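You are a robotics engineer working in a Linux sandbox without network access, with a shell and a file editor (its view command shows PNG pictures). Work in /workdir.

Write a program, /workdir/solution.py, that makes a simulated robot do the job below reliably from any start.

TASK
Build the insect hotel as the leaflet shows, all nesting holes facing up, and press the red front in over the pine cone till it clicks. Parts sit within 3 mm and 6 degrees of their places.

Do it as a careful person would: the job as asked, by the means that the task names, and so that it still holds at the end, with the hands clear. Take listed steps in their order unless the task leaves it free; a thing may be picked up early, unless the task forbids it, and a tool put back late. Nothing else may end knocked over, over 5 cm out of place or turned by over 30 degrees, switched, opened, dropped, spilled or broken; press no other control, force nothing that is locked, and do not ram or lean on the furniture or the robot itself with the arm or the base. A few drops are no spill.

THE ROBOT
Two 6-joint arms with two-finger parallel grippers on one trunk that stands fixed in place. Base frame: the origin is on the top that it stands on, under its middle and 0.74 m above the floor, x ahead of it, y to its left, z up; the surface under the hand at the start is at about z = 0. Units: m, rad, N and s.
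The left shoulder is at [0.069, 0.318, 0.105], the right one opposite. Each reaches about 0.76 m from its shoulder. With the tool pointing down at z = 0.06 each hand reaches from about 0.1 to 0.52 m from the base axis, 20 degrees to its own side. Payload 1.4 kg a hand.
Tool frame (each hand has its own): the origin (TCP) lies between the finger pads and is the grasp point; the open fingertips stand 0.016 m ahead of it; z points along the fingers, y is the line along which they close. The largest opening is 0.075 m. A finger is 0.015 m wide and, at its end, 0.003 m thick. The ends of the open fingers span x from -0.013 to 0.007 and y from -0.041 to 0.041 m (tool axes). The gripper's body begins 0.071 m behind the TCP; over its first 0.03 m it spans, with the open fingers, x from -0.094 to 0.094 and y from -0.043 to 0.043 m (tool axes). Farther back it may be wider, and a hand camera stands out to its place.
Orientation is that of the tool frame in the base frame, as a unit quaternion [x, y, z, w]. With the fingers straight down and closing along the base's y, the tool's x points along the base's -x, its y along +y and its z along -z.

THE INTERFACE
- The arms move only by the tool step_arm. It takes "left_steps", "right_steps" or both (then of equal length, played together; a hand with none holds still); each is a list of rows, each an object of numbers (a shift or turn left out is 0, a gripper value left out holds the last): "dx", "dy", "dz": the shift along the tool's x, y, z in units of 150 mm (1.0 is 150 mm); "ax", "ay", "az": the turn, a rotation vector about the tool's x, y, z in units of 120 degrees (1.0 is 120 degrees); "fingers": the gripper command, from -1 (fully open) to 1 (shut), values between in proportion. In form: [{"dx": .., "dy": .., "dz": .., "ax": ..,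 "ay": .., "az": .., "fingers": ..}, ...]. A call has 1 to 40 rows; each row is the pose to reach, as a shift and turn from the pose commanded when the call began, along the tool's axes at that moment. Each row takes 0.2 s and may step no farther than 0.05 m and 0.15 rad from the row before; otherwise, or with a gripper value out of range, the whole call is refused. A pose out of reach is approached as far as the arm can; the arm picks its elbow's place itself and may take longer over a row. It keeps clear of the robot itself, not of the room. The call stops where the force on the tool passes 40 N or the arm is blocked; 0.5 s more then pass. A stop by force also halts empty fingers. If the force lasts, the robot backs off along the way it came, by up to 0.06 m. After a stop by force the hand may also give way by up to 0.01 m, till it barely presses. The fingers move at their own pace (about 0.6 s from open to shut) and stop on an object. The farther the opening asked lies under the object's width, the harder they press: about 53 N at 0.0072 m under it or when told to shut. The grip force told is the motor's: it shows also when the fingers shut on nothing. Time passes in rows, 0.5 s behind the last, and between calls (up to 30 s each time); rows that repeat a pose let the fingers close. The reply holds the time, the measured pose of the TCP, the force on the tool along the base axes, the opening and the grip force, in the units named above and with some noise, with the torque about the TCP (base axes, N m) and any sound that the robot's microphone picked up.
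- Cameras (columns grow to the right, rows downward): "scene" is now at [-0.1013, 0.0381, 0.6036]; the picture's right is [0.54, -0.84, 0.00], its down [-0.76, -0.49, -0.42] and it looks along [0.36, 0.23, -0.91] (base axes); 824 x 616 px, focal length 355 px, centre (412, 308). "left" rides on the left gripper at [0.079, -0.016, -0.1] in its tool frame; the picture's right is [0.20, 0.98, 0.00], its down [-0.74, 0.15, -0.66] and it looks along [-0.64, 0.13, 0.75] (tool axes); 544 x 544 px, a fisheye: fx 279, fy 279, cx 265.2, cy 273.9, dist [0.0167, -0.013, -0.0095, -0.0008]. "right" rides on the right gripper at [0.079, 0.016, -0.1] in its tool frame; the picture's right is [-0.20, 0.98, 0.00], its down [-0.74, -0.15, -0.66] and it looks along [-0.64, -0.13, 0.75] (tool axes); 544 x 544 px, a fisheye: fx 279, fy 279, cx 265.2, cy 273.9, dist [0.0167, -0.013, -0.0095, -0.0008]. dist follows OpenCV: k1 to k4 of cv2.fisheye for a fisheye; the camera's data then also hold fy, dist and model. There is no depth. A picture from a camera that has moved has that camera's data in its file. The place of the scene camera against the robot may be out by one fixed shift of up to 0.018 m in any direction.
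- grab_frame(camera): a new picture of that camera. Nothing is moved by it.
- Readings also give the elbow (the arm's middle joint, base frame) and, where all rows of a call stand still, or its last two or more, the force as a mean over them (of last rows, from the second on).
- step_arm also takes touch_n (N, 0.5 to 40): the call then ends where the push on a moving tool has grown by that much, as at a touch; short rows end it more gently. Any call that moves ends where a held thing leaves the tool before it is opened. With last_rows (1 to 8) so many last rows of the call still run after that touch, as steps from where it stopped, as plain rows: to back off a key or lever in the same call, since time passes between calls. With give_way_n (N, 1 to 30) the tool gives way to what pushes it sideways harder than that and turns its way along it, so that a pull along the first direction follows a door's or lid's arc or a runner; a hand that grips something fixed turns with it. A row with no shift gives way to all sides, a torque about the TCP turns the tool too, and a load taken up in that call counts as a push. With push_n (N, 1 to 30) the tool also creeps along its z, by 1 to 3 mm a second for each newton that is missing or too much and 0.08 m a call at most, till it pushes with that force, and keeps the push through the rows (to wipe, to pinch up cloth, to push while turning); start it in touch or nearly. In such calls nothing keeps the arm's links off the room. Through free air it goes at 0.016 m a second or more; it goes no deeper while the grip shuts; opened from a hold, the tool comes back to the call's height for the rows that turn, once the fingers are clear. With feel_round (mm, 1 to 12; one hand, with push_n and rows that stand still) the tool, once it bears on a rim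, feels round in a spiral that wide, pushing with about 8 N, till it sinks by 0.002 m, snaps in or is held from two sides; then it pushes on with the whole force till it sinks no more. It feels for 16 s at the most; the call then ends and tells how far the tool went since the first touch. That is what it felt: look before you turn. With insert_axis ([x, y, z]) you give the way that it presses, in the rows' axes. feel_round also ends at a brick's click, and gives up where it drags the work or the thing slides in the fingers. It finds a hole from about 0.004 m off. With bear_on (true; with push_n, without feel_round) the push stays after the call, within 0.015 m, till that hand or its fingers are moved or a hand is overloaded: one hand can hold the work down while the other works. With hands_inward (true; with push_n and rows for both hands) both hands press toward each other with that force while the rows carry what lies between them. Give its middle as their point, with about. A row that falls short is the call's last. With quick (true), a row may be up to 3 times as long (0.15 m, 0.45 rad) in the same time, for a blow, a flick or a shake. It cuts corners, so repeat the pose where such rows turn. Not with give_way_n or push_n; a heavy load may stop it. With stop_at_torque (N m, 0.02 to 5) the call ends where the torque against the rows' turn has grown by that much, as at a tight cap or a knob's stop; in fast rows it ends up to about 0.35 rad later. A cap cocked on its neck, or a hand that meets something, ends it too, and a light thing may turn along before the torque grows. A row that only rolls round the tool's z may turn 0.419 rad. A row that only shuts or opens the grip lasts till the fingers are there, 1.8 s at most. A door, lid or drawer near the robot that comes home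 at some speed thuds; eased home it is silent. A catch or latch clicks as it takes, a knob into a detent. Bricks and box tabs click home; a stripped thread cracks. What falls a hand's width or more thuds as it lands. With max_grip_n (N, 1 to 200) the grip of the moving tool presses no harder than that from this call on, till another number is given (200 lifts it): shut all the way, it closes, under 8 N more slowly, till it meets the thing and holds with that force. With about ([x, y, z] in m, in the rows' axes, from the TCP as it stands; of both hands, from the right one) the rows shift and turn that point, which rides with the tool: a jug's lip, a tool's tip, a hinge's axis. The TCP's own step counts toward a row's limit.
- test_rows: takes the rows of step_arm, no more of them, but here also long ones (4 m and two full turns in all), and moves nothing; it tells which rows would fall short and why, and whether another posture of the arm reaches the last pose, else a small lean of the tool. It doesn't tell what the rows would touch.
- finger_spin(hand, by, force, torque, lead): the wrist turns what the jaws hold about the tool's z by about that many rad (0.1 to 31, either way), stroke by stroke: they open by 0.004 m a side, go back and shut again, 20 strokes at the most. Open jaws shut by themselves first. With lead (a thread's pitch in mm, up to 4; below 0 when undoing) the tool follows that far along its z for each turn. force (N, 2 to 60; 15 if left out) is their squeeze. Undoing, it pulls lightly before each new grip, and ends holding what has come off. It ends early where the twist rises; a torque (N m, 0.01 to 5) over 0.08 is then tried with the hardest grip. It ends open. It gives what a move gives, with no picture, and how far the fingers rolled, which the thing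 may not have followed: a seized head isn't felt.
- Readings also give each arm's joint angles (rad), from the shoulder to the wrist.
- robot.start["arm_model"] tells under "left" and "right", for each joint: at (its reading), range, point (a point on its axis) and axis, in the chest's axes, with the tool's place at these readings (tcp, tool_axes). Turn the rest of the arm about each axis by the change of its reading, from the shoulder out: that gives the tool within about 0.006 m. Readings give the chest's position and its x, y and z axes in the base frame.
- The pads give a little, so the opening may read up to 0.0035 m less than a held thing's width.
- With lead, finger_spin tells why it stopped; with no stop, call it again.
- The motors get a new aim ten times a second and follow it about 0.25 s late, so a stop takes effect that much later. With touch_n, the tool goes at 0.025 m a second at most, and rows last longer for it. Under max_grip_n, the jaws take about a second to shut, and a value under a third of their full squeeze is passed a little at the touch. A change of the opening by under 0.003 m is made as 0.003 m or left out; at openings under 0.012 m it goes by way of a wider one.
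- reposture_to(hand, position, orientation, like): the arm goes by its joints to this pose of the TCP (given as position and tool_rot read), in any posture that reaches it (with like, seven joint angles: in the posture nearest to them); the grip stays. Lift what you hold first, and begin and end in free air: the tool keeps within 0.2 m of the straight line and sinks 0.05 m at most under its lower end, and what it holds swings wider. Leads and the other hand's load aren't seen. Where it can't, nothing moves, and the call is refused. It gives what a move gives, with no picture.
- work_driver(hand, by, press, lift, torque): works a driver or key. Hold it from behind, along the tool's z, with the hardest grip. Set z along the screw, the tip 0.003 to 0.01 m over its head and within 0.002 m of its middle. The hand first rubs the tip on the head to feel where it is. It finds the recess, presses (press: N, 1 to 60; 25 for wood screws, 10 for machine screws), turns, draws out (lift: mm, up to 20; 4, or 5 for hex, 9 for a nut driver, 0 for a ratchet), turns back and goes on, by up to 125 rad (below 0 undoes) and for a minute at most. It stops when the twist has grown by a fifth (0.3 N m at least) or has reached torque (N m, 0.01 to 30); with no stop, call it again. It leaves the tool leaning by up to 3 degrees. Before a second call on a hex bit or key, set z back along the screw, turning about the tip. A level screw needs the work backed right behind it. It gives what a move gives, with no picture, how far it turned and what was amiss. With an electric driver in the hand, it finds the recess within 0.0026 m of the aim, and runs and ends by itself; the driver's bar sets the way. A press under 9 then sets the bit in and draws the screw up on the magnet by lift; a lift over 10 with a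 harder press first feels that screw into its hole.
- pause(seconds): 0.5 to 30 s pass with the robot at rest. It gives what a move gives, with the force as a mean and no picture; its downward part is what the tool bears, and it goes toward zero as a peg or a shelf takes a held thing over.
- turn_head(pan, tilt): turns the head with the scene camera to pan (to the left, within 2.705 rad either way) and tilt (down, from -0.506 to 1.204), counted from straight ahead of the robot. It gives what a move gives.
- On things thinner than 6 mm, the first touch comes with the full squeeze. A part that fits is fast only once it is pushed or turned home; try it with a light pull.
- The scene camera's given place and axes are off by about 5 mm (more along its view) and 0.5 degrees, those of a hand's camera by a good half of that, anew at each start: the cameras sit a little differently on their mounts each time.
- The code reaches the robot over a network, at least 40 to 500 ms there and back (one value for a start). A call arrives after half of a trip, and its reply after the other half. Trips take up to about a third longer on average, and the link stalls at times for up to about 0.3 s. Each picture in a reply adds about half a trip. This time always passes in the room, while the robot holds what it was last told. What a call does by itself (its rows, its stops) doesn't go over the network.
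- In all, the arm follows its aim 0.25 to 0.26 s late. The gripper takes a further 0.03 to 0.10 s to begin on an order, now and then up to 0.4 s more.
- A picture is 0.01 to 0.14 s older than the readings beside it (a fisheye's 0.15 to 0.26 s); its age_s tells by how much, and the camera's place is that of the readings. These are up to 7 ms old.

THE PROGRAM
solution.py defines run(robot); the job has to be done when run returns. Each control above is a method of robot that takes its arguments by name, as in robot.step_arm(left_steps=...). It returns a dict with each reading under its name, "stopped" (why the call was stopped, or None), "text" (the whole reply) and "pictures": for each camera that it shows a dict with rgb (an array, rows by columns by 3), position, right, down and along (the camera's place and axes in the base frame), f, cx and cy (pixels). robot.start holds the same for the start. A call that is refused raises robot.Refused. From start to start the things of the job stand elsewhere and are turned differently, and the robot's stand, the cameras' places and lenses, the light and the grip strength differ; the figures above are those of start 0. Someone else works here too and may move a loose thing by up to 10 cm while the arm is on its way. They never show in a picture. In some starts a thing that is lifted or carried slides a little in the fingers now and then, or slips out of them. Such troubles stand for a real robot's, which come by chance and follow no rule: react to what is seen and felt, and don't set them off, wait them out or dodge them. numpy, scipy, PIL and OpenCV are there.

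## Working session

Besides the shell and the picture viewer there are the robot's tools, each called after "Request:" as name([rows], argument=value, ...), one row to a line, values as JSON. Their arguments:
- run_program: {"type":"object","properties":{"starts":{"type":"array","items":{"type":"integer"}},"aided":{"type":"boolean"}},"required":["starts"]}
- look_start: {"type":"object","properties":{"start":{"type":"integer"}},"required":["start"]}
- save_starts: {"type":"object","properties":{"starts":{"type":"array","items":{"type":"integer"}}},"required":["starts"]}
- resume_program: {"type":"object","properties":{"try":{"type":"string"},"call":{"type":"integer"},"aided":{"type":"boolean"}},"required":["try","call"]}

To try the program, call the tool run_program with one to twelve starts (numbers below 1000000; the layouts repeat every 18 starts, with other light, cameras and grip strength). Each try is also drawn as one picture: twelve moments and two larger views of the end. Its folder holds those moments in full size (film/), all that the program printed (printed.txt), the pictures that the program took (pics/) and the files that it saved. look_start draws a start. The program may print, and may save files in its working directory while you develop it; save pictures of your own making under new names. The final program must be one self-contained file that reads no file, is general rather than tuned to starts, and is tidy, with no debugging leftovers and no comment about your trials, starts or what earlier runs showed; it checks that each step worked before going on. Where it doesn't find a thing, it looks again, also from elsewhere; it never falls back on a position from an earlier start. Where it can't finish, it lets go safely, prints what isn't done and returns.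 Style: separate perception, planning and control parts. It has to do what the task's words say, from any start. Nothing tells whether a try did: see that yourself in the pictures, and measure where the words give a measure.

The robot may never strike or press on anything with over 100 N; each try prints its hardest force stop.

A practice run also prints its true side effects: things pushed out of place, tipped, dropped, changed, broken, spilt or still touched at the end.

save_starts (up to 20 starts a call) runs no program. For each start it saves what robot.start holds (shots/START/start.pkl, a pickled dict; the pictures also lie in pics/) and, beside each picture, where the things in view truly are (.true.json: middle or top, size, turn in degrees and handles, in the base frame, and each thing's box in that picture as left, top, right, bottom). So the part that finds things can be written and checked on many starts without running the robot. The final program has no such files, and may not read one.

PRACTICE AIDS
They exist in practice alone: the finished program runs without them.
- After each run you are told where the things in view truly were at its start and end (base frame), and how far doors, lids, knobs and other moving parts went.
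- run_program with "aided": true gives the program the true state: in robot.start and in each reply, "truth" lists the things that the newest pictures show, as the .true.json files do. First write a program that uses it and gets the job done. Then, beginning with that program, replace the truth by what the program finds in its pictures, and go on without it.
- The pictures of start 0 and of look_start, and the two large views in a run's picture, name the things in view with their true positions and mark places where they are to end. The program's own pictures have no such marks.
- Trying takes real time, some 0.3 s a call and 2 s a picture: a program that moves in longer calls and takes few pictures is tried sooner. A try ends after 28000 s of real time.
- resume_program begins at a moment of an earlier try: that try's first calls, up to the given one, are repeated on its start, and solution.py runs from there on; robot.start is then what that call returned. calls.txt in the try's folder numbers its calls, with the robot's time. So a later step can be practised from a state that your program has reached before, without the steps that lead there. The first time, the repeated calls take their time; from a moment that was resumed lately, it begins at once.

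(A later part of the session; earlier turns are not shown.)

```bash
cd /workdir && cat src/c1_view.py src/c2_calibration.py src/c3_scene.py
```

```text
# =============================================================================
# Perception
# =============================================================================

class View:
    """A picture with its lens, the camera's pose and the things known to stand in its way."""

    def __init__(self, picture):
        axes = np.array([picture["right"], picture["down"], picture["along"]], float).T
        self.pose = make_pose(picture["position"], Rotation.from_matrix(axes).as_matrix())
        self.rgb = np.asarray(picture["rgb"], np.uint8)
        self.focal = np.array([picture["f"], picture.get("fy", picture["f"])], float)
        self.centre = np.array([picture["cx"], picture["cy"]], float)
        self.fisheye = np.array(picture["dist"], float) if picture.get("model") == "fisheye" else None
        self.blockers = []
        self.white = np.full(3, 180.0)

    @functools.lru_cache(maxsize=8)
    def channels(self):
        """Brightness and two colour differences."""
        red, green, blue = cv2.split(self.rgb.astype(np.float32))
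        return cv2.merge([cv2.GaussianBlur(0.3 * red + 0.5 * green + 0.2 * blue, (0, 0), 0.6),
                          cv2.GaussianBlur(red - green, (0, 0), 0.9),
                          cv2.GaussianBlur(0.5 * (red + green) - blue, (0, 0), 0.9)])

    @functools.lru_cache(maxsize=8)
    def smoothed(self):
        return cv2.GaussianBlur(self.rgb, (0, 0), 1.0)

    def colours(self, points):
        """Red, green and blue where the points show, with the table taken as white."""
        pixels = np.clip(self.project(points).round().astype(int), 0, np.array(self.rgb.shape[1::-1]) - 1)
        return self.smoothed()[pixels[..., 1], pixels[..., 0]] / self.white

    def tints(self, points):
        return tints_of(self.colours(points))

    def for_edges_of(self, kind):
        """The view in which to fit such a part: for a scaly one, one that shows its silhouette only."""
        if not kind.scaly:
            return self
        view = copy.copy(self)
        mask = cv2.GaussianBlur(200.0 * has_colour(tints_of(self.smoothed() / self.white), kind.colour), (0, 0), 2)
        view.rgb = np.dstack([mask.astype(np.uint8)] * 3)
        return view

    @property
    def eye(self):
        return self.pose[:3, 3]

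    def project(self, points):
        local = (points - self.eye) @ self.pose[:3, :3]
        if self.fisheye is None:
            return self.centre + self.focal * local[..., :2] / np.maximum(local[..., 2:], 1e-3)
        radius = np.maximum(np.hypot(local[..., 0], local[..., 1]), 1e-9)
        angle = np.minimum(np.arctan2(radius, local[..., 2]), 1.4)
        bent = angle * np.polyval([*self.fisheye[::-1], 1.0], angle ** 2)
        return self.centre + self.focal * local[..., :2] * (bent / radius)[..., None]

    def contains(self, pixels, border=4):
        size = np.array(self.rgb.shape[1::-1])
        inside = np.all((pixels >= border) & (pixels < size - 1 - border), axis=-1)
        if self.fisheye is not None:
            inside &= np.linalg.norm(pixels - self.centre, axis=-1) < 1.07 * self.focal[0] - border
        return inside

    def shows(self, points, others=()):
        """Which points lie in the picture and not behind a blocker or another (shape, pose)."""
        shown = self.contains(self.project(points))
        for shape, pose, grown in [*self.blockers, *((shape, pose, 0.7 * MM) for shape, pose in others)]:
            back = inverse(pose)
            eye = apply(back, self.eye)
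            local = apply(back, points)
            near = shown & (np.linalg.norm(np.cross(eye, unit(local - eye)), axis=1) < shape.radius + grown)
            if near.any():
                shown[near] = ~shape.hides(local[near], eye, grown)
        return shown

    def outline(self, shape, pose, others=()):
        """The shape's visible edge samples: indices, points, pixels and normals in the picture."""
        chosen = shape.visible(apply(inverse(pose), self.eye))
        chosen = chosen[self.shows(apply(pose, shape.points[chosen]), others)]
        points = apply(pose, shape.points[chosen])
        pixels = self.project(points)
        along = self.project(points + 0.1 * MM * shape.tangents[chosen] @ pose[:3, :3].T) - pixels
        return chosen, points, pixels, unit(along)[:, ::-1] * [1, -1]

    def edge_strength(self, pixels, normals, reach):
        """The contrast across each edge sample at whole pixel steps from -reach to reach."""
        steps = np.arange(-reach - 0.5, reach + 1)[None, :, None]
        line = pixels[:, None] + steps * normals[:, None]
        along = (normals[:, ::-1] * [1, -1])[:, None]
        profile = sum(sample(self.channels(), line + side * along) for side in (-1.5, 0, 1.5)) / 3
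        return np.linalg.norm(np.diff(profile, axis=1), axis=2)

    @functools.lru_cache(maxsize=6)
    def edge_map(self, blur):
        """Where there are edges and how they run: their normals at the doubled angle, blurred."""
        dy, dx = np.gradient(self.channels(), axis=(0, 1))
        xx, yy, xy = (dx * dx).sum(axis=2), (dy * dy).sum(axis=2), (dx * dy).sum(axis=2)
        return cv2.GaussianBlur(np.dstack([xx - yy, 2 * xy]) / (xx + yy + 100.0)[..., None], (0, 0), blur)


def tints_of(colours):
    """Hue, saturation and value."""
    if not colours.size:
        return colours
    return cv2.cvtColor(colours.astype(np.float32).reshape(1, -1, 3), cv2.COLOR_RGB2HSV).reshape(colours.shape)


def has_colour(tints, colour):
    lowest, highest, palest = colour
    return ((tints[..., 0] - lowest) % 360 <= highest - lowest) & (tints[..., 1] >= palest) & (tints[..., 2] > 0.05)


def likeness(tints, colour):
    """One for the colour itself, zero for the grey of table and mat, and a share for what may be any part."""
    return np.where(has_colour(tints, colour), 1.0, 0.4 * has_colour(tints, ANY_PART))


def sample(image, pixels):
    """The image's values at a two-dimensional array of pixels."""
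    return cv2.remap(image, pixels.astype(np.float32), None, cv2.INTER_LINEAR, borderMode=cv2.BORDER_REPLICATE)


class EdgeMatches:
    """The edges that a picture shows near the outline of a shape."""

    FAINTEST = 2.0

    def __init__(self, view, shape, pose, reach, others=()):
        self.view = view
        self.chosen, points, self.pixels, self.normals = view.outline(shape, pose, others)
        self.local = shape.points[self.chosen]
        sight = apply(inverse(pose), view.eye) - self.local
        crease = np.sum(sight * shape.first[self.chosen], axis=1) * np.sum(sight * shape.second[self.chosen], axis=1) > 0
        self.worth = np.where(shape.on_hole[self.chosen], 0.05, np.where(crease, 0.35, 1.0))
        if not len(points):
            return
        strength = view.edge_strength(self.pixels, self.normals, reach + 1)
        before, here, after = strength[:, :-2], strength[:, 1:-1], strength[:, 2:]
        peak = (here >= before) & (here > after) & (here > self.FAINTEST)
        fraction = 0.5 * (after - before) / np.maximum(2 * here - before - after, 1e-6)
        self.offsets = np.arange(-reach, reach + 1) + np.where(peak, fraction, 0.0)
        self.salience = peak * here ** 2 / (here ** 2 + 25.0) * np.sqrt(here / strength.max(axis=1, keepdims=True).clip(1e-6))
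        moved = view.project(points[:, None] + 0.1 * MM * np.eye(3)) - self.pixels[:, None]
        self.pull = np.sum(moved * self.normals[:, None], axis=2) / (0.1 * MM)

    def residuals(self, pose, tolerance):
        """For each sample the way to its likeliest edge (pixels), that edge's weight, and the Jacobian."""
        points = apply(pose, self.local)
        moved = np.sum((self.view.project(points) - self.pixels) * self.normals, axis=1)
        gaps = self.offsets - moved[:, None]
        weights = self.salience / (1 + (gaps / tolerance) ** 2) ** 2
        best = np.arange(len(gaps)), weights.argmax(axis=1)
        return gaps[best], weights[best], np.hstack([self.pull, np.cross(points - pose[:3, 3], self.pull)])


class Fit:
    """A shape's pose, fitted to the edges in some views.

    `prior` is the information that ties it to `expected`. `support` is the share of the outline
    that the pictures confirm, `count` the number of samples in view, `information` what they tell.
    """

    NOISE = 0.8

    def __init__(self, shape, pose, views, prior, reach=6, others=(), expected=None):
        expected = pose if expected is None else expected
        self.pose, self.support, self.count, self.information = pose, 0.0, 0, np.zeros((6, 6))
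        for reach in [step for step in (24, 12, 6, 3) if step <= reach] + [2]:
            matches = [EdgeMatches(view, shape, self.pose, reach, others) for view in views]
            matches = [match for match in matches if len(match.chosen)]
            if not matches:
                self.support, self.count = 0.0, 0
                return
            for tolerance in reach * np.array([0.8, 0.6, 0.45, 0.45]):
                gaps, weights, jacobian = self._stack(matches, tolerance)
                weighted = jacobian.T * weights / (self.NOISE * max(1.0, reach / 3)) ** 2
                self.information = weighted @ jacobian
                pull = weighted @ gaps - prior @ difference(self.pose, expected)
                self.pose = nudged(self.pose, np.linalg.solve(self.information + prior, pull))
        weights = self._stack(matches, 1.8)[1]
        self.support, self.count = np.average(weights, weights=np.concatenate([m.worth for m in matches])), len(weights)

    def _stack(self, matches, tolerance):
        return [np.concatenate(column) for column in zip(*(m.residuals(self.pose, tolerance) for m in matches))]


def edge_score(view, shape, poses, blur, others=()):
    """How well the picture's edges run along the shape's outline, for a stack of similar poses."""
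    chosen, _, _, normals = view.outline(shape, poses[0], others)
    stride = 1 + len(chosen) // 150
    chosen, normals = chosen[::stride], normals[::stride]
    if len(chosen) < 8:
        return np.zeros(len(poses))
    points = shape.points[chosen] @ poses[:, :3, :3].transpose(0, 2, 1) + poses[:, None, :3, 3]
    doubled = np.stack([normals[:, 0] ** 2 - normals[:, 1] ** 2, 2 * normals[:, 0] * normals[:, 1]], axis=1)
    return np.sum(sample(view.edge_map(blur), view.project(points)) * doubled, axis=2).mean(axis=1)


def search(shape, pose, views, prior, others=(), tries=6, samples=4000):
    """The best fit among all poses that the prior allows."""
    changes = np.random.default_rng(0).multivariate_normal(np.zeros(6), np.linalg.inv(prior), samples)
    changes[0] = 0
    poses = nudged(pose, changes)
    scores = sum(edge_score(view, shape, poses, 4.0, others) for view in views)
    fits = [Fit(shape, start, views, prior, 12, others, pose) for start in poses[np.argsort(-scores)[:tries]]]
    return max(fits, key=lambda fit: fit.support)


class Calibration:
    """Where an arm's tool and camera truly are for given joint readings, learnt from views of known shapes.

    Each link may be out by a small shift and turn, and the joints bend under the arm's weight.
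    """

    MASSES = np.array([1.24, 0.85, 0.85, 0.6])
    UNEXPLAINED = np.diag([0.3 * MM] * 3 + [0.0015] * 3) ** 2

    def __init__(self, kinematics, mount):
        self.kinematics, self.mount = kinematics, mount
        links = np.tile([2 * MM] * 3 + [0.01] * 3, (7, 1))
        links[0, :3] = 12 * MM, 12 * MM, 4 * MM
        for joint, (axis, _) in enumerate(Kinematics.AXES):
            links[joint, 3 + axis] = 0.015 if joint < 3 else 0.035
        self.prior = np.diag(np.concatenate([links.ravel(), [1e-4, 0.003, 0.003, 0.015, 0.015, 1e-4]]) ** -2.0)
        self.information = self.prior
        self.errors = np.zeros(48)
        self.links = kinematics.links
        self.sightings = []

    def _weight_torques(self, angles):
        frames = self.kinematics.frames(angles)
        joints = frames[..., :3, 3]
        centres = np.stack([joints[..., pair, :].mean(axis=-2) for pair in ([1, 2], [2, 3], [4, 5], [5, 6])], axis=-2)
        borne = self.MASSES * (np.arange(4) >= np.array([0, 0, 1, 2, 3, 4])[:, None])
        levers = borne @ centres - borne.sum(axis=1, keepdims=True) * joints[..., :6, :]
        return np.sum(np.cross(levers, [0, 0, -9.81]) * self.kinematics.axes(frames), axis=-1)

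    def frames(self, angles):
        return self.kinematics.frames(angles + self.errors[42:] * self._weight_torques(angles), self.links)

    def tool(self, angles):
        return self.frames(angles)[..., -1, :, :]

    def camera(self, angles):
        return self.tool(angles) @ self.mount

    def angles(self, tool, rounds=4):
        """The readings at which the tool truly has this pose, or each of a stack; NaN if there are none."""
        ideal = angles = self.kinematics.angles(tool)
        for _ in range(rounds):
            angles = angles + ideal - self.kinematics.angles(self.tool(angles))
        return angles

    def _jacobian(self, angles):
        """How the camera's pose changes with each of the errors."""
        frames = self.frames(angles)
        levers = (frames[-1] @ self.mount)[:3, 3] - frames[:, :3, 3]
        columns = []
        for frame, lever in zip(frames, levers):
            axes = frame[:3, :3].T
            columns += [np.hstack([axes, 0 * axes]), np.hstack([np.cross(axes, lever), axes])]
        axes = self.kinematics.axes(frames) * self._weight_torques(angles)[:, None]
        return np.vstack(columns + [np.hstack([np.cross(axes, levers[:6]), axes])]).T

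    def certainty(self, angles):
        """The information about the camera's pose at these readings."""
        jacobian = self._jacobian(angles)
        return np.linalg.inv(jacobian @ np.linalg.solve(self.information, jacobian.T) + 9 * self.UNEXPLAINED)

    def learn(self, angles, camera, information):
        """Takes in one measured pose of the camera."""
        self.sightings.append((angles, camera, information @ np.linalg.inv(np.eye(6) + self.UNEXPLAINED @ information)))
        self.solve()

    def solve(self):
        for _ in range(3 if len(self.sightings) < 10 else 1):
            self.information, pull = self.prior.copy(), -self.prior @ self.errors
            for angles, camera, weight in self.sightings:
                miss, jacobian = difference(camera, self.camera(angles)), self._jacobian(angles)
                if len(self.sightings) > 6:
                    weight = weight / max(1.0, np.sqrt(miss @ weight @ miss / 16))
                self.information += jacobian.T @ weight @ jacobian
                pull += jacobian.T @ weight @ miss
            self.errors = self.errors + np.linalg.solve(self.information, pull)
            self.links = self.kinematics.links @ nudged(np.eye(4), self.errors[:42].reshape(7, 6))


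class Thing:
    """One part. `seat` is set once it sits in the hotel, `ends_known` once it is clear which end has the holes."""

    def __init__(self, kind, pose):
        self.kind, self.pose = kind, pose
        self.seat, self.troubles = None, 0
        self.ends_known = kind.marks is None

    def turn_right_way_round(self, views, others):
        pose = None if self.ends_known else right_way_round(self.kind, self.pose, views, others)
        if pose is not None:
            views = best_views(views, self.kind.shape, pose, others)
            self.pose, self.ends_known = Fit(self.kind.shape, pose, views, spread(2 * MM, 0.02), 6, others).pose, True

    @property
    def position(self):
        return self.pose[:3, 3]


class Scene:
    """All that is known about what stands where."""

    ROBOT = [box((-130, 30), (-32, 32), (0, 750)), turned_body([(50, 0), (50, 60)])]
    ROBOT += [solid for y in (-300, 300) for solid in (turned_body([(48, 0), (48, 140)], (60, y)),
                                                       box((22, 98), (y - 102, y + 102), (0, 8)))]

    def __init__(self, hotel):
        self.jig = self.hotel = hotel
        self.robot = np.eye(4)
        self.things = []

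    def shapes(self, without=None):
        return [(HOTEL, self.hotel)] + [(thing.kind.shape, thing.pose) for thing in self.things if thing is not without]

    def bodies(self, without=None):
        """The corners of each convex body that an arm must keep off."""
        groups = [(self.ROBOT, self.robot), (TRAY.solids + BACKDROP, self.jig)]
        groups += [(shape.solids, pose) for shape, pose in self.shapes(without)]
        return [apply(pose, solid.corners) for solids, pose in groups for solid in solids]

    def occupied(self, points, depth):
        """Which points lie this deep in something."""
        shapes = [(HOTEL_BULK, self.hotel), (TRAY, self.jig), *self.shapes()[1:]]
        return np.any([shape.distance(apply(inverse(pose), points)) < -depth for shape, pose in shapes], axis=0)

    def off_the_mat(self, points):
        """How far the points lie beside the mat; negative over it."""
        local, corners = apply(inverse(self.jig), points)[..., :2], TRAY.solids[0].corners[:, :2]
        return np.maximum(corners.min(axis=0) - local, local - corners.max(axis=0)).max(axis=-1)

    def ground(self, points):
        return np.where(self.off_the_mat(points) < 0, MAT_TOP * MM, 0.0)

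    def loose(self, kind=None):
        return [thing for thing in self.things if not thing.seat and kind in (None, thing.kind)]

    def missing(self, kind):
        return sum(seat.kind is kind for seat in SEATS) - sum(thing.kind is kind for thing in self.things)


def grid(xs, ys, step):
    """Points at z = 0 that fill a rectangle."""
    return np.stack(np.meshgrid(np.arange(*xs, step), np.arange(*ys, step), [0.0]), axis=-1).reshape(-1, 3)


def table_colours(view, points):
    """The colours with which these points of the table show."""
    pixels = view.project(points[view.shows(points)]).astype(int)
    return view.rgb[pixels[:, 1], pixels[:, 0]].astype(float)


def white_of(colours):
    """The bare table's colour, from samples of which some lie in shadow or on other things."""
    colours = colours[colours.min(axis=1) >= np.percentile(colours.min(axis=1), 40)] + 1
    return np.median(colours / colours[:, 1:2], axis=0) * np.median(colours[:, 1])


def find_hotel(view):
    """The hotel's pose on the table as the scene camera shows it, or None."""
    view.white = white_of(table_colours(view, grid((0.05, 0.16), (-0.2, 0.2), 0.01)))
    places = grid((0.15, 0.55), (-0.5, 0.5), 0.01)
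    inside = grid((-0.06, 0.1), (-0.08, 0.09), 0.02) + [0, 0, 0.045]
    wooden = has_colour(view.tints(places[:, None] + inside), HOTEL_COLOUR).mean(axis=1)
    for _ in range(4):
        place = places[(wooden >= wooden.max() - 0.03) & (np.linalg.norm(places - places[wooden.argmax()], axis=1) < 0.08)]
        fit = search(HOTEL, make_pose(place.mean(axis=0)), [view], spread((0.02, 0.02, 0.01), (0.01, 0.01, 0.12)), tries=10)
        if fit.support > 0.5:
            return level_pose(*fit.pose[:2, 3], 0, yaw_of(fit.pose))
        wooden[np.linalg.norm(places - place.mean(axis=0), axis=1) < 0.1] = 0
    return None


def find_mount(views, opening, mount):
    """A hand camera's pose in the tool's axes, from where the fingers show in its views."""
    views = [copy.copy(view) for view in views]
    for view in views:
        view.pose, view.blockers = mount, [(FINGER_RAIL, np.eye(4), 0.0)]
    fingers = Shape(finger_solids(opening, FINGER_LOOKS), spacing=2 * MM)
    return inverse(search(fingers, np.eye(4), views, spread(3 * MM, 0.005), tries=4).pose) @ mount


def arm_blockers(arm):
    """The parts of an arm, as things that stand in a camera's way."""
    frames = arm.model.frames(arm.angles)
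    blockers = [(gripper_shape(round(arm.opening, 3)), frames[-1], 1.5 * MM)]
    return blockers + [(shape, frames[joint], 5 * MM) for joint, shape in ARM_LINKS]
```

```bash
cd /workdir && cat src/c4_finder.py src/d1_room.py src/d2_planner.py
```

```text
def best_views(views, shape, pose, others, count=4):
    """The views that show a shape best, from different sides."""
    points = apply(pose, shape.points[::1 + len(shape.points) // 20])
    sights = np.array([view.eye for view in views]) - pose[:3, 3]
    merits = np.array([view.shows(points, others).mean() ** 2 * view.focal[0] for view in views])
    merits *= (0.5 + unit(sights)[:, 2]) / np.linalg.norm(sights, axis=1)
    chosen = []
    while len(chosen) < count and merits.max() > 40:
        chosen.append(views[merits.argmax()])
        merits *= np.minimum(1, np.linalg.norm(unit(sights) - unit(sights[merits.argmax()]), axis=1) / 0.7)
    return chosen


def tints_within(kind, pose, views, others):
    """The tints that the views show where a part in this pose would be."""
    points = apply(pose, kind.inside)
    return np.vstack([view.tints(points[view.shows(points, others)]) for view in views])


def shows_marks(kind, pose, views, others):
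    """Whether the holes or the key are where this pose has them: 1 or more if surely so, -1 or less if surely not."""
    clear = []
    for view in views:
        sight = apply(inverse(pose), view.eye) - kind.marks[0].mean(axis=0)
        slant = unit(sight) @ kind.marked_face
        clearness = slant * view.focal[0] / np.linalg.norm(sight) * MM
        if slant > 0.5 and clearness > 0.5 and view.shows(apply(pose, kind.marks[0]), others).mean() > 0.45:
            clear.append((clearness, view))
    verdict = 0.0
    for clearness, view in sorted(clear, key=lambda item: -item[0])[:3]:
        fit = Fit(kind.shape, pose, [view], spread(3 * MM, 0.02), 6, others)
        dark, light = (view.colours(points[view.shows(points, others)])[:, 0]
                       for points in (apply(fit.pose, marks) for marks in kind.marks))
        if fit.support > 0.45 and len(dark) > 1 and len(light) > 2:
            contrast = 1 - np.median(dark) / max(np.percentile(light, 25), 1e-3)
            log("    marks", kind.name, pose, clearness, contrast)  # dev
            verdict += clearness * (2 if contrast > 0.45 else -min(clearness, 1) if contrast < 0.22 else 0)
    return verdict


def right_way_round(kind, pose, views, others):
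    """Of the poses with much the same outline, the one that has the holes or the key in the right place, or None."""
    poses = pose @ kind.lookalikes
    verdicts = np.array([shows_marks(kind, turned, views, others) for turned in poses])
    for possible in (verdicts >= 1, verdicts > -1):
        if possible.sum() == 1:
            return poses[possible][0]
    return None


class Finder:
    """Finds parts in a set of views: colours that agree from all sides propose places, edges confirm them."""

    CORNER, CELL, CELLS = np.array([-0.27, -0.62, 0.004]), np.array([0.007, 0.007, 0.012]), (80, 178, 8)
    RESTING, LEANING = spread((7 * MM, 7 * MM, 0.3 * MM), (0.005, 0.005, 0.1)), spread(6 * MM, 0.17)

    def __init__(self, scene, views):
        self.scene, self.views = scene, views
        self.points = apply(scene.jig, self.CORNER + self.CELL * np.indices(self.CELLS).reshape(3, -1).T)
        self.samples = []
        for view in views:
            cells = np.flatnonzero(np.linalg.norm(self.points - view.eye, axis=1) < (2 if view.fisheye is None else 0.42))
            cells = cells[view.shows(self.points[cells], [(HOTEL_BULK, scene.hotel)])]
            x, y, z = unit(view.eye - self.points[cells]).T
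            sides = np.where(z > 0.9, 6, np.round(np.arctan2(y, x) * 3 / np.pi) % 6).astype(np.uint8)
            self.samples.append((sides, cells.astype(np.int32), view.tints(self.points[cells]).astype(np.float16)))

    def _agreement(self, colour):
        """For each cell of the room, the share of the sides from which it shows this colour."""
        seen, matched = np.zeros((2, 7, len(self.points)), np.float32)
        for sides, cells, tints in self.samples:
            seen[sides, cells] += 1
            matched[sides, cells] += likeness(tints.astype(np.float32), colour)
        agreement = (matched / seen.clip(1)).sum(axis=0) / ((seen > 0).sum(axis=0) + 0.3)
        likely = np.flatnonzero(agreement > 0.3)
        agreement[likely[self.scene.occupied(self.points[likely], -2 * MM)]] = 0.2
        return agreement.reshape(self.CELLS)

    def _proposals(self, kind):
        """Poses at rest in which the part would fill cells of its colour, the best first."""
        agreement = self._agreement(kind.colour)

        def at(points):
            cells = (apply(inverse(self.scene.jig), points) - self.CORNER) / self.CELL
            return ndimage.map_coordinates(agreement, np.moveaxis(cells, -1, 0), order=1, mode="nearest")

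        poses, scores = [], []
        around = apply(turn(2, np.arange(4) * np.pi / 2), [[kind.shape.radius / 5, 0, 0]])[:, 0]
        for rest in kind.rests:
            places = self.points[::self.CELLS[2]].copy()
            places[:, 2] = self.scene.ground(places) - apply(rest, kind.shape.corners)[:, 2].min()
            places = places[at(places[:, None] + around).max(axis=1) > 0.47]
            for yaw in np.arange(0, kind.period(rest), min(15 * DEG, 7 * MM / kind.shape.radius)):
                poses.append(nudged(turn(2, yaw) @ rest, np.hstack([places, 0 * places])))
                scores.append(at(apply(poses[-1], kind.inside)).mean(axis=1))
        poses, scores = np.concatenate(poses), np.concatenate(scores)
        return poses[np.argsort(-scores)[:np.count_nonzero(scores > 0.42)]]

    def _examine(self, kind, poses):
        """The best fit that starts from any of these neighbouring proposals, and its merit."""
        others = self.scene.shapes()
        views = best_views(self.views, kind.shape, poses[0], others)
        if not views:
            return poses[0], 0.0
        edged = [view.for_edges_of(kind) for view in views]
        fits = []
        while len(poses) and len(fits) < 4:
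            fits.append(search(kind.shape, poses[0], edged, self.RESTING, others, tries=1, samples=500))
            poses = poses[kind.mismatch(poses, poses[0]) > 16 * MM]
        fit = max(fits, key=lambda fit: fit.support)
        uneven = np.ptp(self.scene.ground(apply(fit.pose, 1.3 * kind.shape.corners))) > 0
        if fit.support < 0.75 if uneven else 0.35 < fit.support < 0.5:
            fits = [Fit(kind.shape, fit.pose, edged, self.LEANING, 12, others) for fit in fits]
            fits.append(search(kind.shape, max(fits, key=lambda fit: fit.support).pose, edged, self.LEANING, others, 2, 3000))
            fit = max([fit] + fits, key=lambda other: other.support + 0.06 * (other is fit))
        purity = likeness(tints_within(kind, fit.pose, views, others), kind.colour)
        solid = has_colour(tints_within(kind, fit.pose, self.views, others), ANY_PART)
        if not len(purity):
            return fit.pose, 0.0
        log("  examined", kind.name, fit.pose, fit.support, purity.mean(), solid.mean())  # dev
        return fit.pose, fit.support * min(1.0, purity.mean() / 0.65) * min(1.0, solid.mean() / 0.9)

    def _accept(self, kind, pose):
        """Takes a part into the scene, unless something else is known to be in its place."""
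        if self.scene.missing(kind) and self.scene.occupied(apply(pose, kind.inside), 1 * MM).mean() < 0.1:
            self.scene.things.append(Thing(kind, pose))

    def find(self, kind):
        """Adds to the scene what it finds of the missing parts of this kind. Returns places that deserve a closer look."""
        poses, doubtful = self._proposals(kind), []
        for _ in range(2 * self.scene.missing(kind) + 8):
            if not len(poses) or not self.scene.missing(kind):
                break
            near = np.linalg.norm(poses[:, :2, 3] - poses[0, :2, 3], axis=1) < 20 * MM
            pose, merit = self._examine(kind, poses[near])
            poses = poses[~near]
            if merit > 0.48:
                inside = kind.shape.distance(apply(inverse(pose) @ poses, kind.inside[:12])) < 4 * MM
                poses = poses[~inside.any(axis=1)]
            if merit > 0.6:
                self._accept(kind, pose)
            elif merit > 0.25:
                doubtful.append((merit, pose))
        doubtful.sort(key=lambda item: -item[0])
        for merit, pose in doubtful:
            if merit > 0.48:
                self._accept(kind, pose)
        return [pose[:3, 3] for merit, pose in doubtful if merit <= 0.48]


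# =============================================================================
# Planning
# =============================================================================

class Mishap(Exception):
    """A step can't be done or didn't work."""


class Obstacles:
    """Height maps of all that stands on the table, each grown sideways by one of RADII (millimetres)."""

    RADII = (1, 4, 9, 14, 45)
    CORNER, SIZE = np.array([-450, -1000]), np.array([1400, 2000])

    def __init__(self, bodies):
        outlines = []
        for corners in bodies:
            cells = (corners[:, :2] / MM - self.CORNER).round().astype(np.int32)
            outlines.append((int(np.ceil(corners[:, 2].max() / MM - 0.2)), cv2.convexHull(cells)))
        self.maps = [np.zeros(self.SIZE[::-1], np.int16) for _ in self.RADII]
        for height, outline in sorted(outlines, key=lambda item: item[0]):
            for heights, radius in zip(self.maps, self.RADII):
                cv2.fillConvexPoly(heights, outline, height)
                cv2.polylines(heights, [outline], True, height, 2 * radius)

    def height(self, points, level):
        cells = np.clip((points[..., :2] / MM - self.CORNER + 0.5).astype(np.int32), 0, self.SIZE - 1)
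        return self.maps[level][cells[..., 1], cells[..., 0]] * MM

    def headroom(self, points, level):
        """How far each row of points can sink before it comes within that level's radius of something."""
        return (points[..., 2] - self.height(points, level)).min(axis=-1) - self.RADII[level] * MM


def surface_points(solids, spacing):
    """The solids' corners and further points all over them."""
    shares = np.array([(i, j, 16 - i - j) for i in range(17) for j in range(17 - i)]) / 16
    points = np.vstack([solid.corners for solid in solids]
                       + [shares @ solid.corners[face] for solid in solids for face in solid.hull.simplices])
    return points[np.unique((points / spacing).round(), axis=0, return_index=True)[1]]


FINGER_PROBES = [surface_points(finger_solids(20 * MM, FINGER_BULK[:2]), 5 * MM),
                 surface_points(finger_solids(20 * MM, FINGER_BULK[1:]), 13 * MM)]
BODY_PROBES = surface_points([PALM, CAMERA_BOX, CAMERA_BRACKET, *FINGER_RAIL.solids], 25 * MM)


def headroom(frames, openings, obstacles, generous=False):
    """For a stack of postures, how far the arm could sink before it comes too near to an obstacle."""
    tools, joints = frames[:, -1], frames[..., :3, 3]
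    links = [joints[:, a] + share * (joints[:, b] - joints[:, a]) for a, b in ((1, 2), (2, 3), (3, 4))
             for share in (0.5, 0.75, 1)][2:]
    links += [joints[:, 4] + 55 * MM * side * frames[:, 4, :3, 0] for side in SIDES]
    rooms = [obstacles.headroom(np.stack(links, axis=1), 4), obstacles.headroom(apply(tools, BODY_PROBES), 2 + generous)]
    outward = tools[:, None, :3, 1] * np.reshape(openings / 2 - 10 * MM, (-1, 1, 1))
    for level, probes in enumerate(FINGER_PROBES):
        rooms.append(obstacles.headroom(apply(tools, probes) + np.sign(probes[:, 1:2]) * outward, level + generous))
    return np.min(rooms, axis=0)


class Router:
    """Finds a way through free air for one arm, with what it holds, as a list of postures."""

    def __init__(self, arm, obstacles):
        self.arm, self.obstacles = arm, obstacles
        self.load = arm.held and apply(arm.grip, surface_points(arm.held.kind.shape.solids, 10 * MM))

    def route(self, start, goal):
        ends = [[end] + [via for via in self._raised(end) if self._is_free(end, via, [end])][:4] for end in (start, goal)]
        for first, second in sorted(itertools.product(*ends),
                                    key=lambda vias: np.abs(np.diff([start, *vias, goal], axis=0)).max(axis=1).sum()):
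            if self._is_free(first, second, [start, goal]):
                return [first] * (first is not start) + [second] * (second is not goal) + [goal]
        raise Mishap("no free way for the arm")

    def _raised(self, posture):
        """Postures that have the tool higher up than this one."""
        tool, across = self.arm.model.tool(posture), np.array([np.sin(posture[0]), -np.cos(posture[0]), 0])
        vias = []
        for height in (0.05, 0.11, 0.17):
            options = self.arm.model.angles(nudged(tool, [[0, 0, height, *(lean * across)] for lean in np.arange(0, 0.8, 0.1)]))
            vias += list(options[self.arm.kinematics.margin(options) > 0.03][:1])
        vias += [posture - change for change in ([0, 0.3, 0, 0, 0, 0], [0, 0.2, 0.3, -0.3, 0, 0], [0, 0.3, 0.4, 0, 0, 0])]
        return [via for via in vias if self.arm.kinematics.margin(via) > 0.01]

    def _headroom(self, frames, generous):
        room = headroom(frames, self.arm.opening, self.obstacles, generous)
        if self.load is not None:
            room = np.minimum(room, self.obstacles.headroom(apply(frames[:, -1], self.load), 3 if generous else 1))
        return room

    def _is_free(self, first, second, ends):
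        """Near the ends the way may be as tight as they are; elsewhere it has to be roomy."""
        frames = self.arm.model.frames(np.linspace(first, second, 3 + int(np.abs(second - first).max() / 0.03)))
        ends = self.arm.model.frames(np.array(ends))
        distance, angle = np.transpose([gap(frames[:, -1], end[-1]) for end in ends], (1, 0, 2))
        away = (distance + 0.05 * angle).min(axis=0) > 85 * MM
        return (self._headroom(frames, False).min() >= min(2 * MM, self._headroom(ends, False).min() - 0.5 * MM)
                and (not away.any() or self._headroom(frames[away], True).min() > 8 * MM))


def viewpoints(arm, point, distances, obstacles):
    """Free postures from which the hand's camera sees the point past the fingers, and the camera's places."""
    random = np.random.default_rng(0)
    cameras = np.tile(np.eye(4), (12000, 1, 1))
    cameras[:, :3, :3] = Rotation.random(len(cameras), random_state=0).as_matrix()
    sight = cameras[:, :3, :3] @ arm.model.mount[:3, :3].T @ unit(np.array([-0.2, 0, 1]))
    cameras[:, :3, 3] = point - sight * random.uniform(*distances, (len(cameras), 1))
    postures = arm.model.angles(cameras[sight[:, 2] < -0.35] @ inverse(arm.model.mount), 1)
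    postures = postures[(arm.kinematics.margin(postures) > 0.1) & (np.abs(postures[:, 4]) < 1.0)]
    frames = arm.model.frames(postures)
    free = headroom(frames, arm.opening, obstacles, True) > 25 * MM
    free &= apply(frames[:, -1], np.vstack([BODY_PROBES, PINCH[:3, 3]]))[..., 2].min(axis=1, initial=1) > 125 * MM
    return postures[free], (frames[free, -1] @ arm.model.mount)[:, :3, 3]


def way_up(tools):
    """The direction nearest to straight up in which open fingers come off what lies between them."""
    closing = tools[..., :3, 1]
    return unit([0, 0, 1] - closing * closing[..., 2:])


def hovering(tools, corners):
    """The tool poses, drawn back along their way up till the fingertips are clear of a part with these corners."""
    up = way_up(tools)[..., None, :]
    height = np.sum(corners * up, axis=-1).max(axis=-1) - np.sum(apply(tools, FINGERTIPS) * up, axis=-1).min(axis=-1)
    drawn = tools.copy()
    drawn[..., :3, 3] += up[..., 0, :] * (height[..., None] + 12 * MM)
    return drawn


class Leg:
    """One carry: the arm takes the thing with `grasp` (the tool in the thing's axes), opened to `opening`.

    It brings it to the pose `station` on the table, or else into its seat; either turned by `symmetry`.
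    """

    def __init__(self, thing, arm, grasp, width, opening, station, symmetry):
        self.thing, self.arm, self.grasp, self.width, self.opening = thing, arm, grasp, width, opening
        self.station, self.symmetry = station, symmetry


class Planner:
    """Chooses part, arm and grasp, by way of stations on the table where no one grasp does it all.

    Its cost tables have the axes arm, pose, symmetry and grasp.
    """

    CLEARANCES, RELEASE, REGRASP = (18 * MM, 8 * MM), 6 * MM, 2.5

    def __init__(self, scene, arms, obstacles, kind):
        self.scene, self.arms, self.obstacles, self.kind = scene, arms, obstacles, kind

    def _table(self, poses, clearance, without=None, seat=None):
        """What it costs to hold the part in these poses and to open the fingers there by so much."""
        kind = self.kind
        tools = poses[:, None, None] @ (kind.symmetries[:, None] @ kind.grasps)
        costs = np.full((len(self.arms), *tools.shape[:3]), np.inf)
        for arm, table in zip(self.arms, costs):
            chosen = np.argwhere((tools[..., 2, 2] < -0.3) & (np.abs(tools[..., 2, 1]) < 0.55))
            chosen = chosen[arm.kinematics.margin(arm.kinematics.angles(tools[tuple(chosen.T)])) > -0.03]
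            obstacles = self.obstacles(arm, without)
            for first in range(0, len(chosen), 1000):
                pose, symmetry, grasp = chosen[first:first + 1000].T
                tool = tools[pose, symmetry, grasp]
                way = [tool, hovering(tool, apply(poses[pose], kind.shape.corners))]
                if seat:
                    way += [self.scene.hotel @ step @ inverse(poses[0]) @ tool for step in (seat.above, seat.way[-1])]
                postures = [arm.model.angles(step, 2) for step in way]
                margin = arm.kinematics.margin(np.array(postures)).min(axis=0)
                frames = arm.model.frames(np.nan_to_num(postures[0]))
                opening = np.minimum(kind.widths[grasp] + clearance, FULL_OPENING)
                drop = np.maximum(-headroom(frames, opening, obstacles), 0)
                crowding = np.clip((-headroom(frames, opening, obstacles, True) - drop) / (10 * MM), 0, 1)
                cost = np.maximum(1 - margin / 0.25, 0) ** 2 + drop / (15 * MM) + 0.5 * crowding
                cost += 1 + tool[:, 2, 2] + 3 * np.abs(tool[:, 2, 1])
                feasible = (margin > 0.04) & (drop <= (seat.drop if seat else 0))
                table[pose, symmetry, grasp] = np.where(feasible, cost, np.inf)
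        return costs

    def _stations(self):
        """Poses in which the part can be put down on free and even ground."""
        kind, obstacles = self.kind, Obstacles(self.scene.bodies())
        places = apply(self.scene.jig, grid((-0.2, 0.2), (-0.56, 0.56), 0.015))
        reach = np.array([np.linalg.norm(places[:, :2] - arm.kinematics.base[:2], axis=1) for arm in self.arms])
        places = places[(reach.min(axis=0) > 0.17) & (reach.min(axis=0) < 0.42)]
        places[:, 2] = self.scene.ground(places)
        stations = []
        for rest in kind.rests:
            turns = len(kind.symmetries) if rest is UPRIGHT else 1
            for yaw in np.arange(0, 360 / turns, 30) * DEG:
                pose = shift(z=-apply(rest, kind.shape.corners)[:, 2].min()) @ turn(2, yaw) @ rest
                footprint = places[:, None] + apply(pose, kind.inside) * 1.15
                free = places[(obstacles.height(footprint, 3).max(axis=1) < places[:, 2] + 2 * MM)
                              & (np.abs(self.scene.off_the_mat(footprint)).min(axis=1) > 10 * MM)
                              & (np.ptp(self.scene.ground(footprint), axis=1) == 0)]
                if len(free):
                    middle = np.linalg.norm(free - [0.2, 0, 0], axis=1).argmin()
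                    stations += [make_pose(place) @ pose for place in free[spread_out(free, middle, 40 if turns > 2 else 14)]]
        return np.reshape(stations, (-1, 4, 4))

    def _best_leg(self, things, targets, stations):
        """The cheapest leg and its cost, given the cost table of the places to go to: the seat, then the stations."""
        best, least = None, np.inf
        onward = targets.min(axis=(1, 2))[:, None, None] + self.kind.grasp_costs
        for thing, (narrow, clearance) in itertools.product(things, enumerate(self.CLEARANCES)):
            costs = self._table(thing.pose[None], clearance, thing) + onward + 0.7 * narrow + thing.troubles
            if costs.min() < least:
                least = costs.min()
                arm, _, symmetry, grasp = np.unravel_index(costs.argmin(), costs.shape)
                target, turned = np.unravel_index(targets[arm, ..., grasp].argmin(), targets.shape[1:3])
                symmetry, width = self.kind.symmetries[symmetry], self.kind.widths[grasp]
                best = Leg(thing, self.arms[arm], symmetry @ self.kind.grasps[grasp], width, min(width + clearance, FULL_OPENING),
                           stations[target - 1] if target else None, self.kind.symmetries[turned] @ inverse(symmetry))
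        return best, least

    def toward(self, seat):
        """The first leg of the best way to get a part into this seat, or None."""
        things = self.scene.loose(self.kind)
        targets = into_seat = self._table((self.scene.hotel @ seat.pose)[None], self.RELEASE, seat=seat)
        leg, cost = self._best_leg(things, into_seat, None)
        if cost > self.REGRASP + 1:
            stations = self._stations()
            at_stations = self._table(stations, self.CLEARANCES[0])
            for _ in range(4):
                onward = at_stations + targets.min(axis=(1, 2))[:, None, None] + self.kind.grasp_costs
                targets = np.hstack([into_seat, at_stations + onward.min(axis=(0, 2, 3))[:, None, None] + self.REGRASP])
            leg, cost = self._best_leg(things, targets, stations)
        log("plan", self.kind.name, cost, into_seat.min(axis=(1, 2, 3)))  # dev
        return leg

    def aside(self, thing):
        """A leg that only takes this part out of the way, or None."""
        stations = self._stations()
        stations = stations[np.linalg.norm(stations[:, :3, 3] - thing.position, axis=1) > 0.08]
        costs = self._table(np.array([thing.pose, *stations]), self.CLEARANCES[0])
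        costs[:, 0] = np.inf
        costs[:, 1:] += self.REGRASP * (1 - stations[:, 2, 2, None, None])
        return self._best_leg([thing], costs, stations)[0]
```

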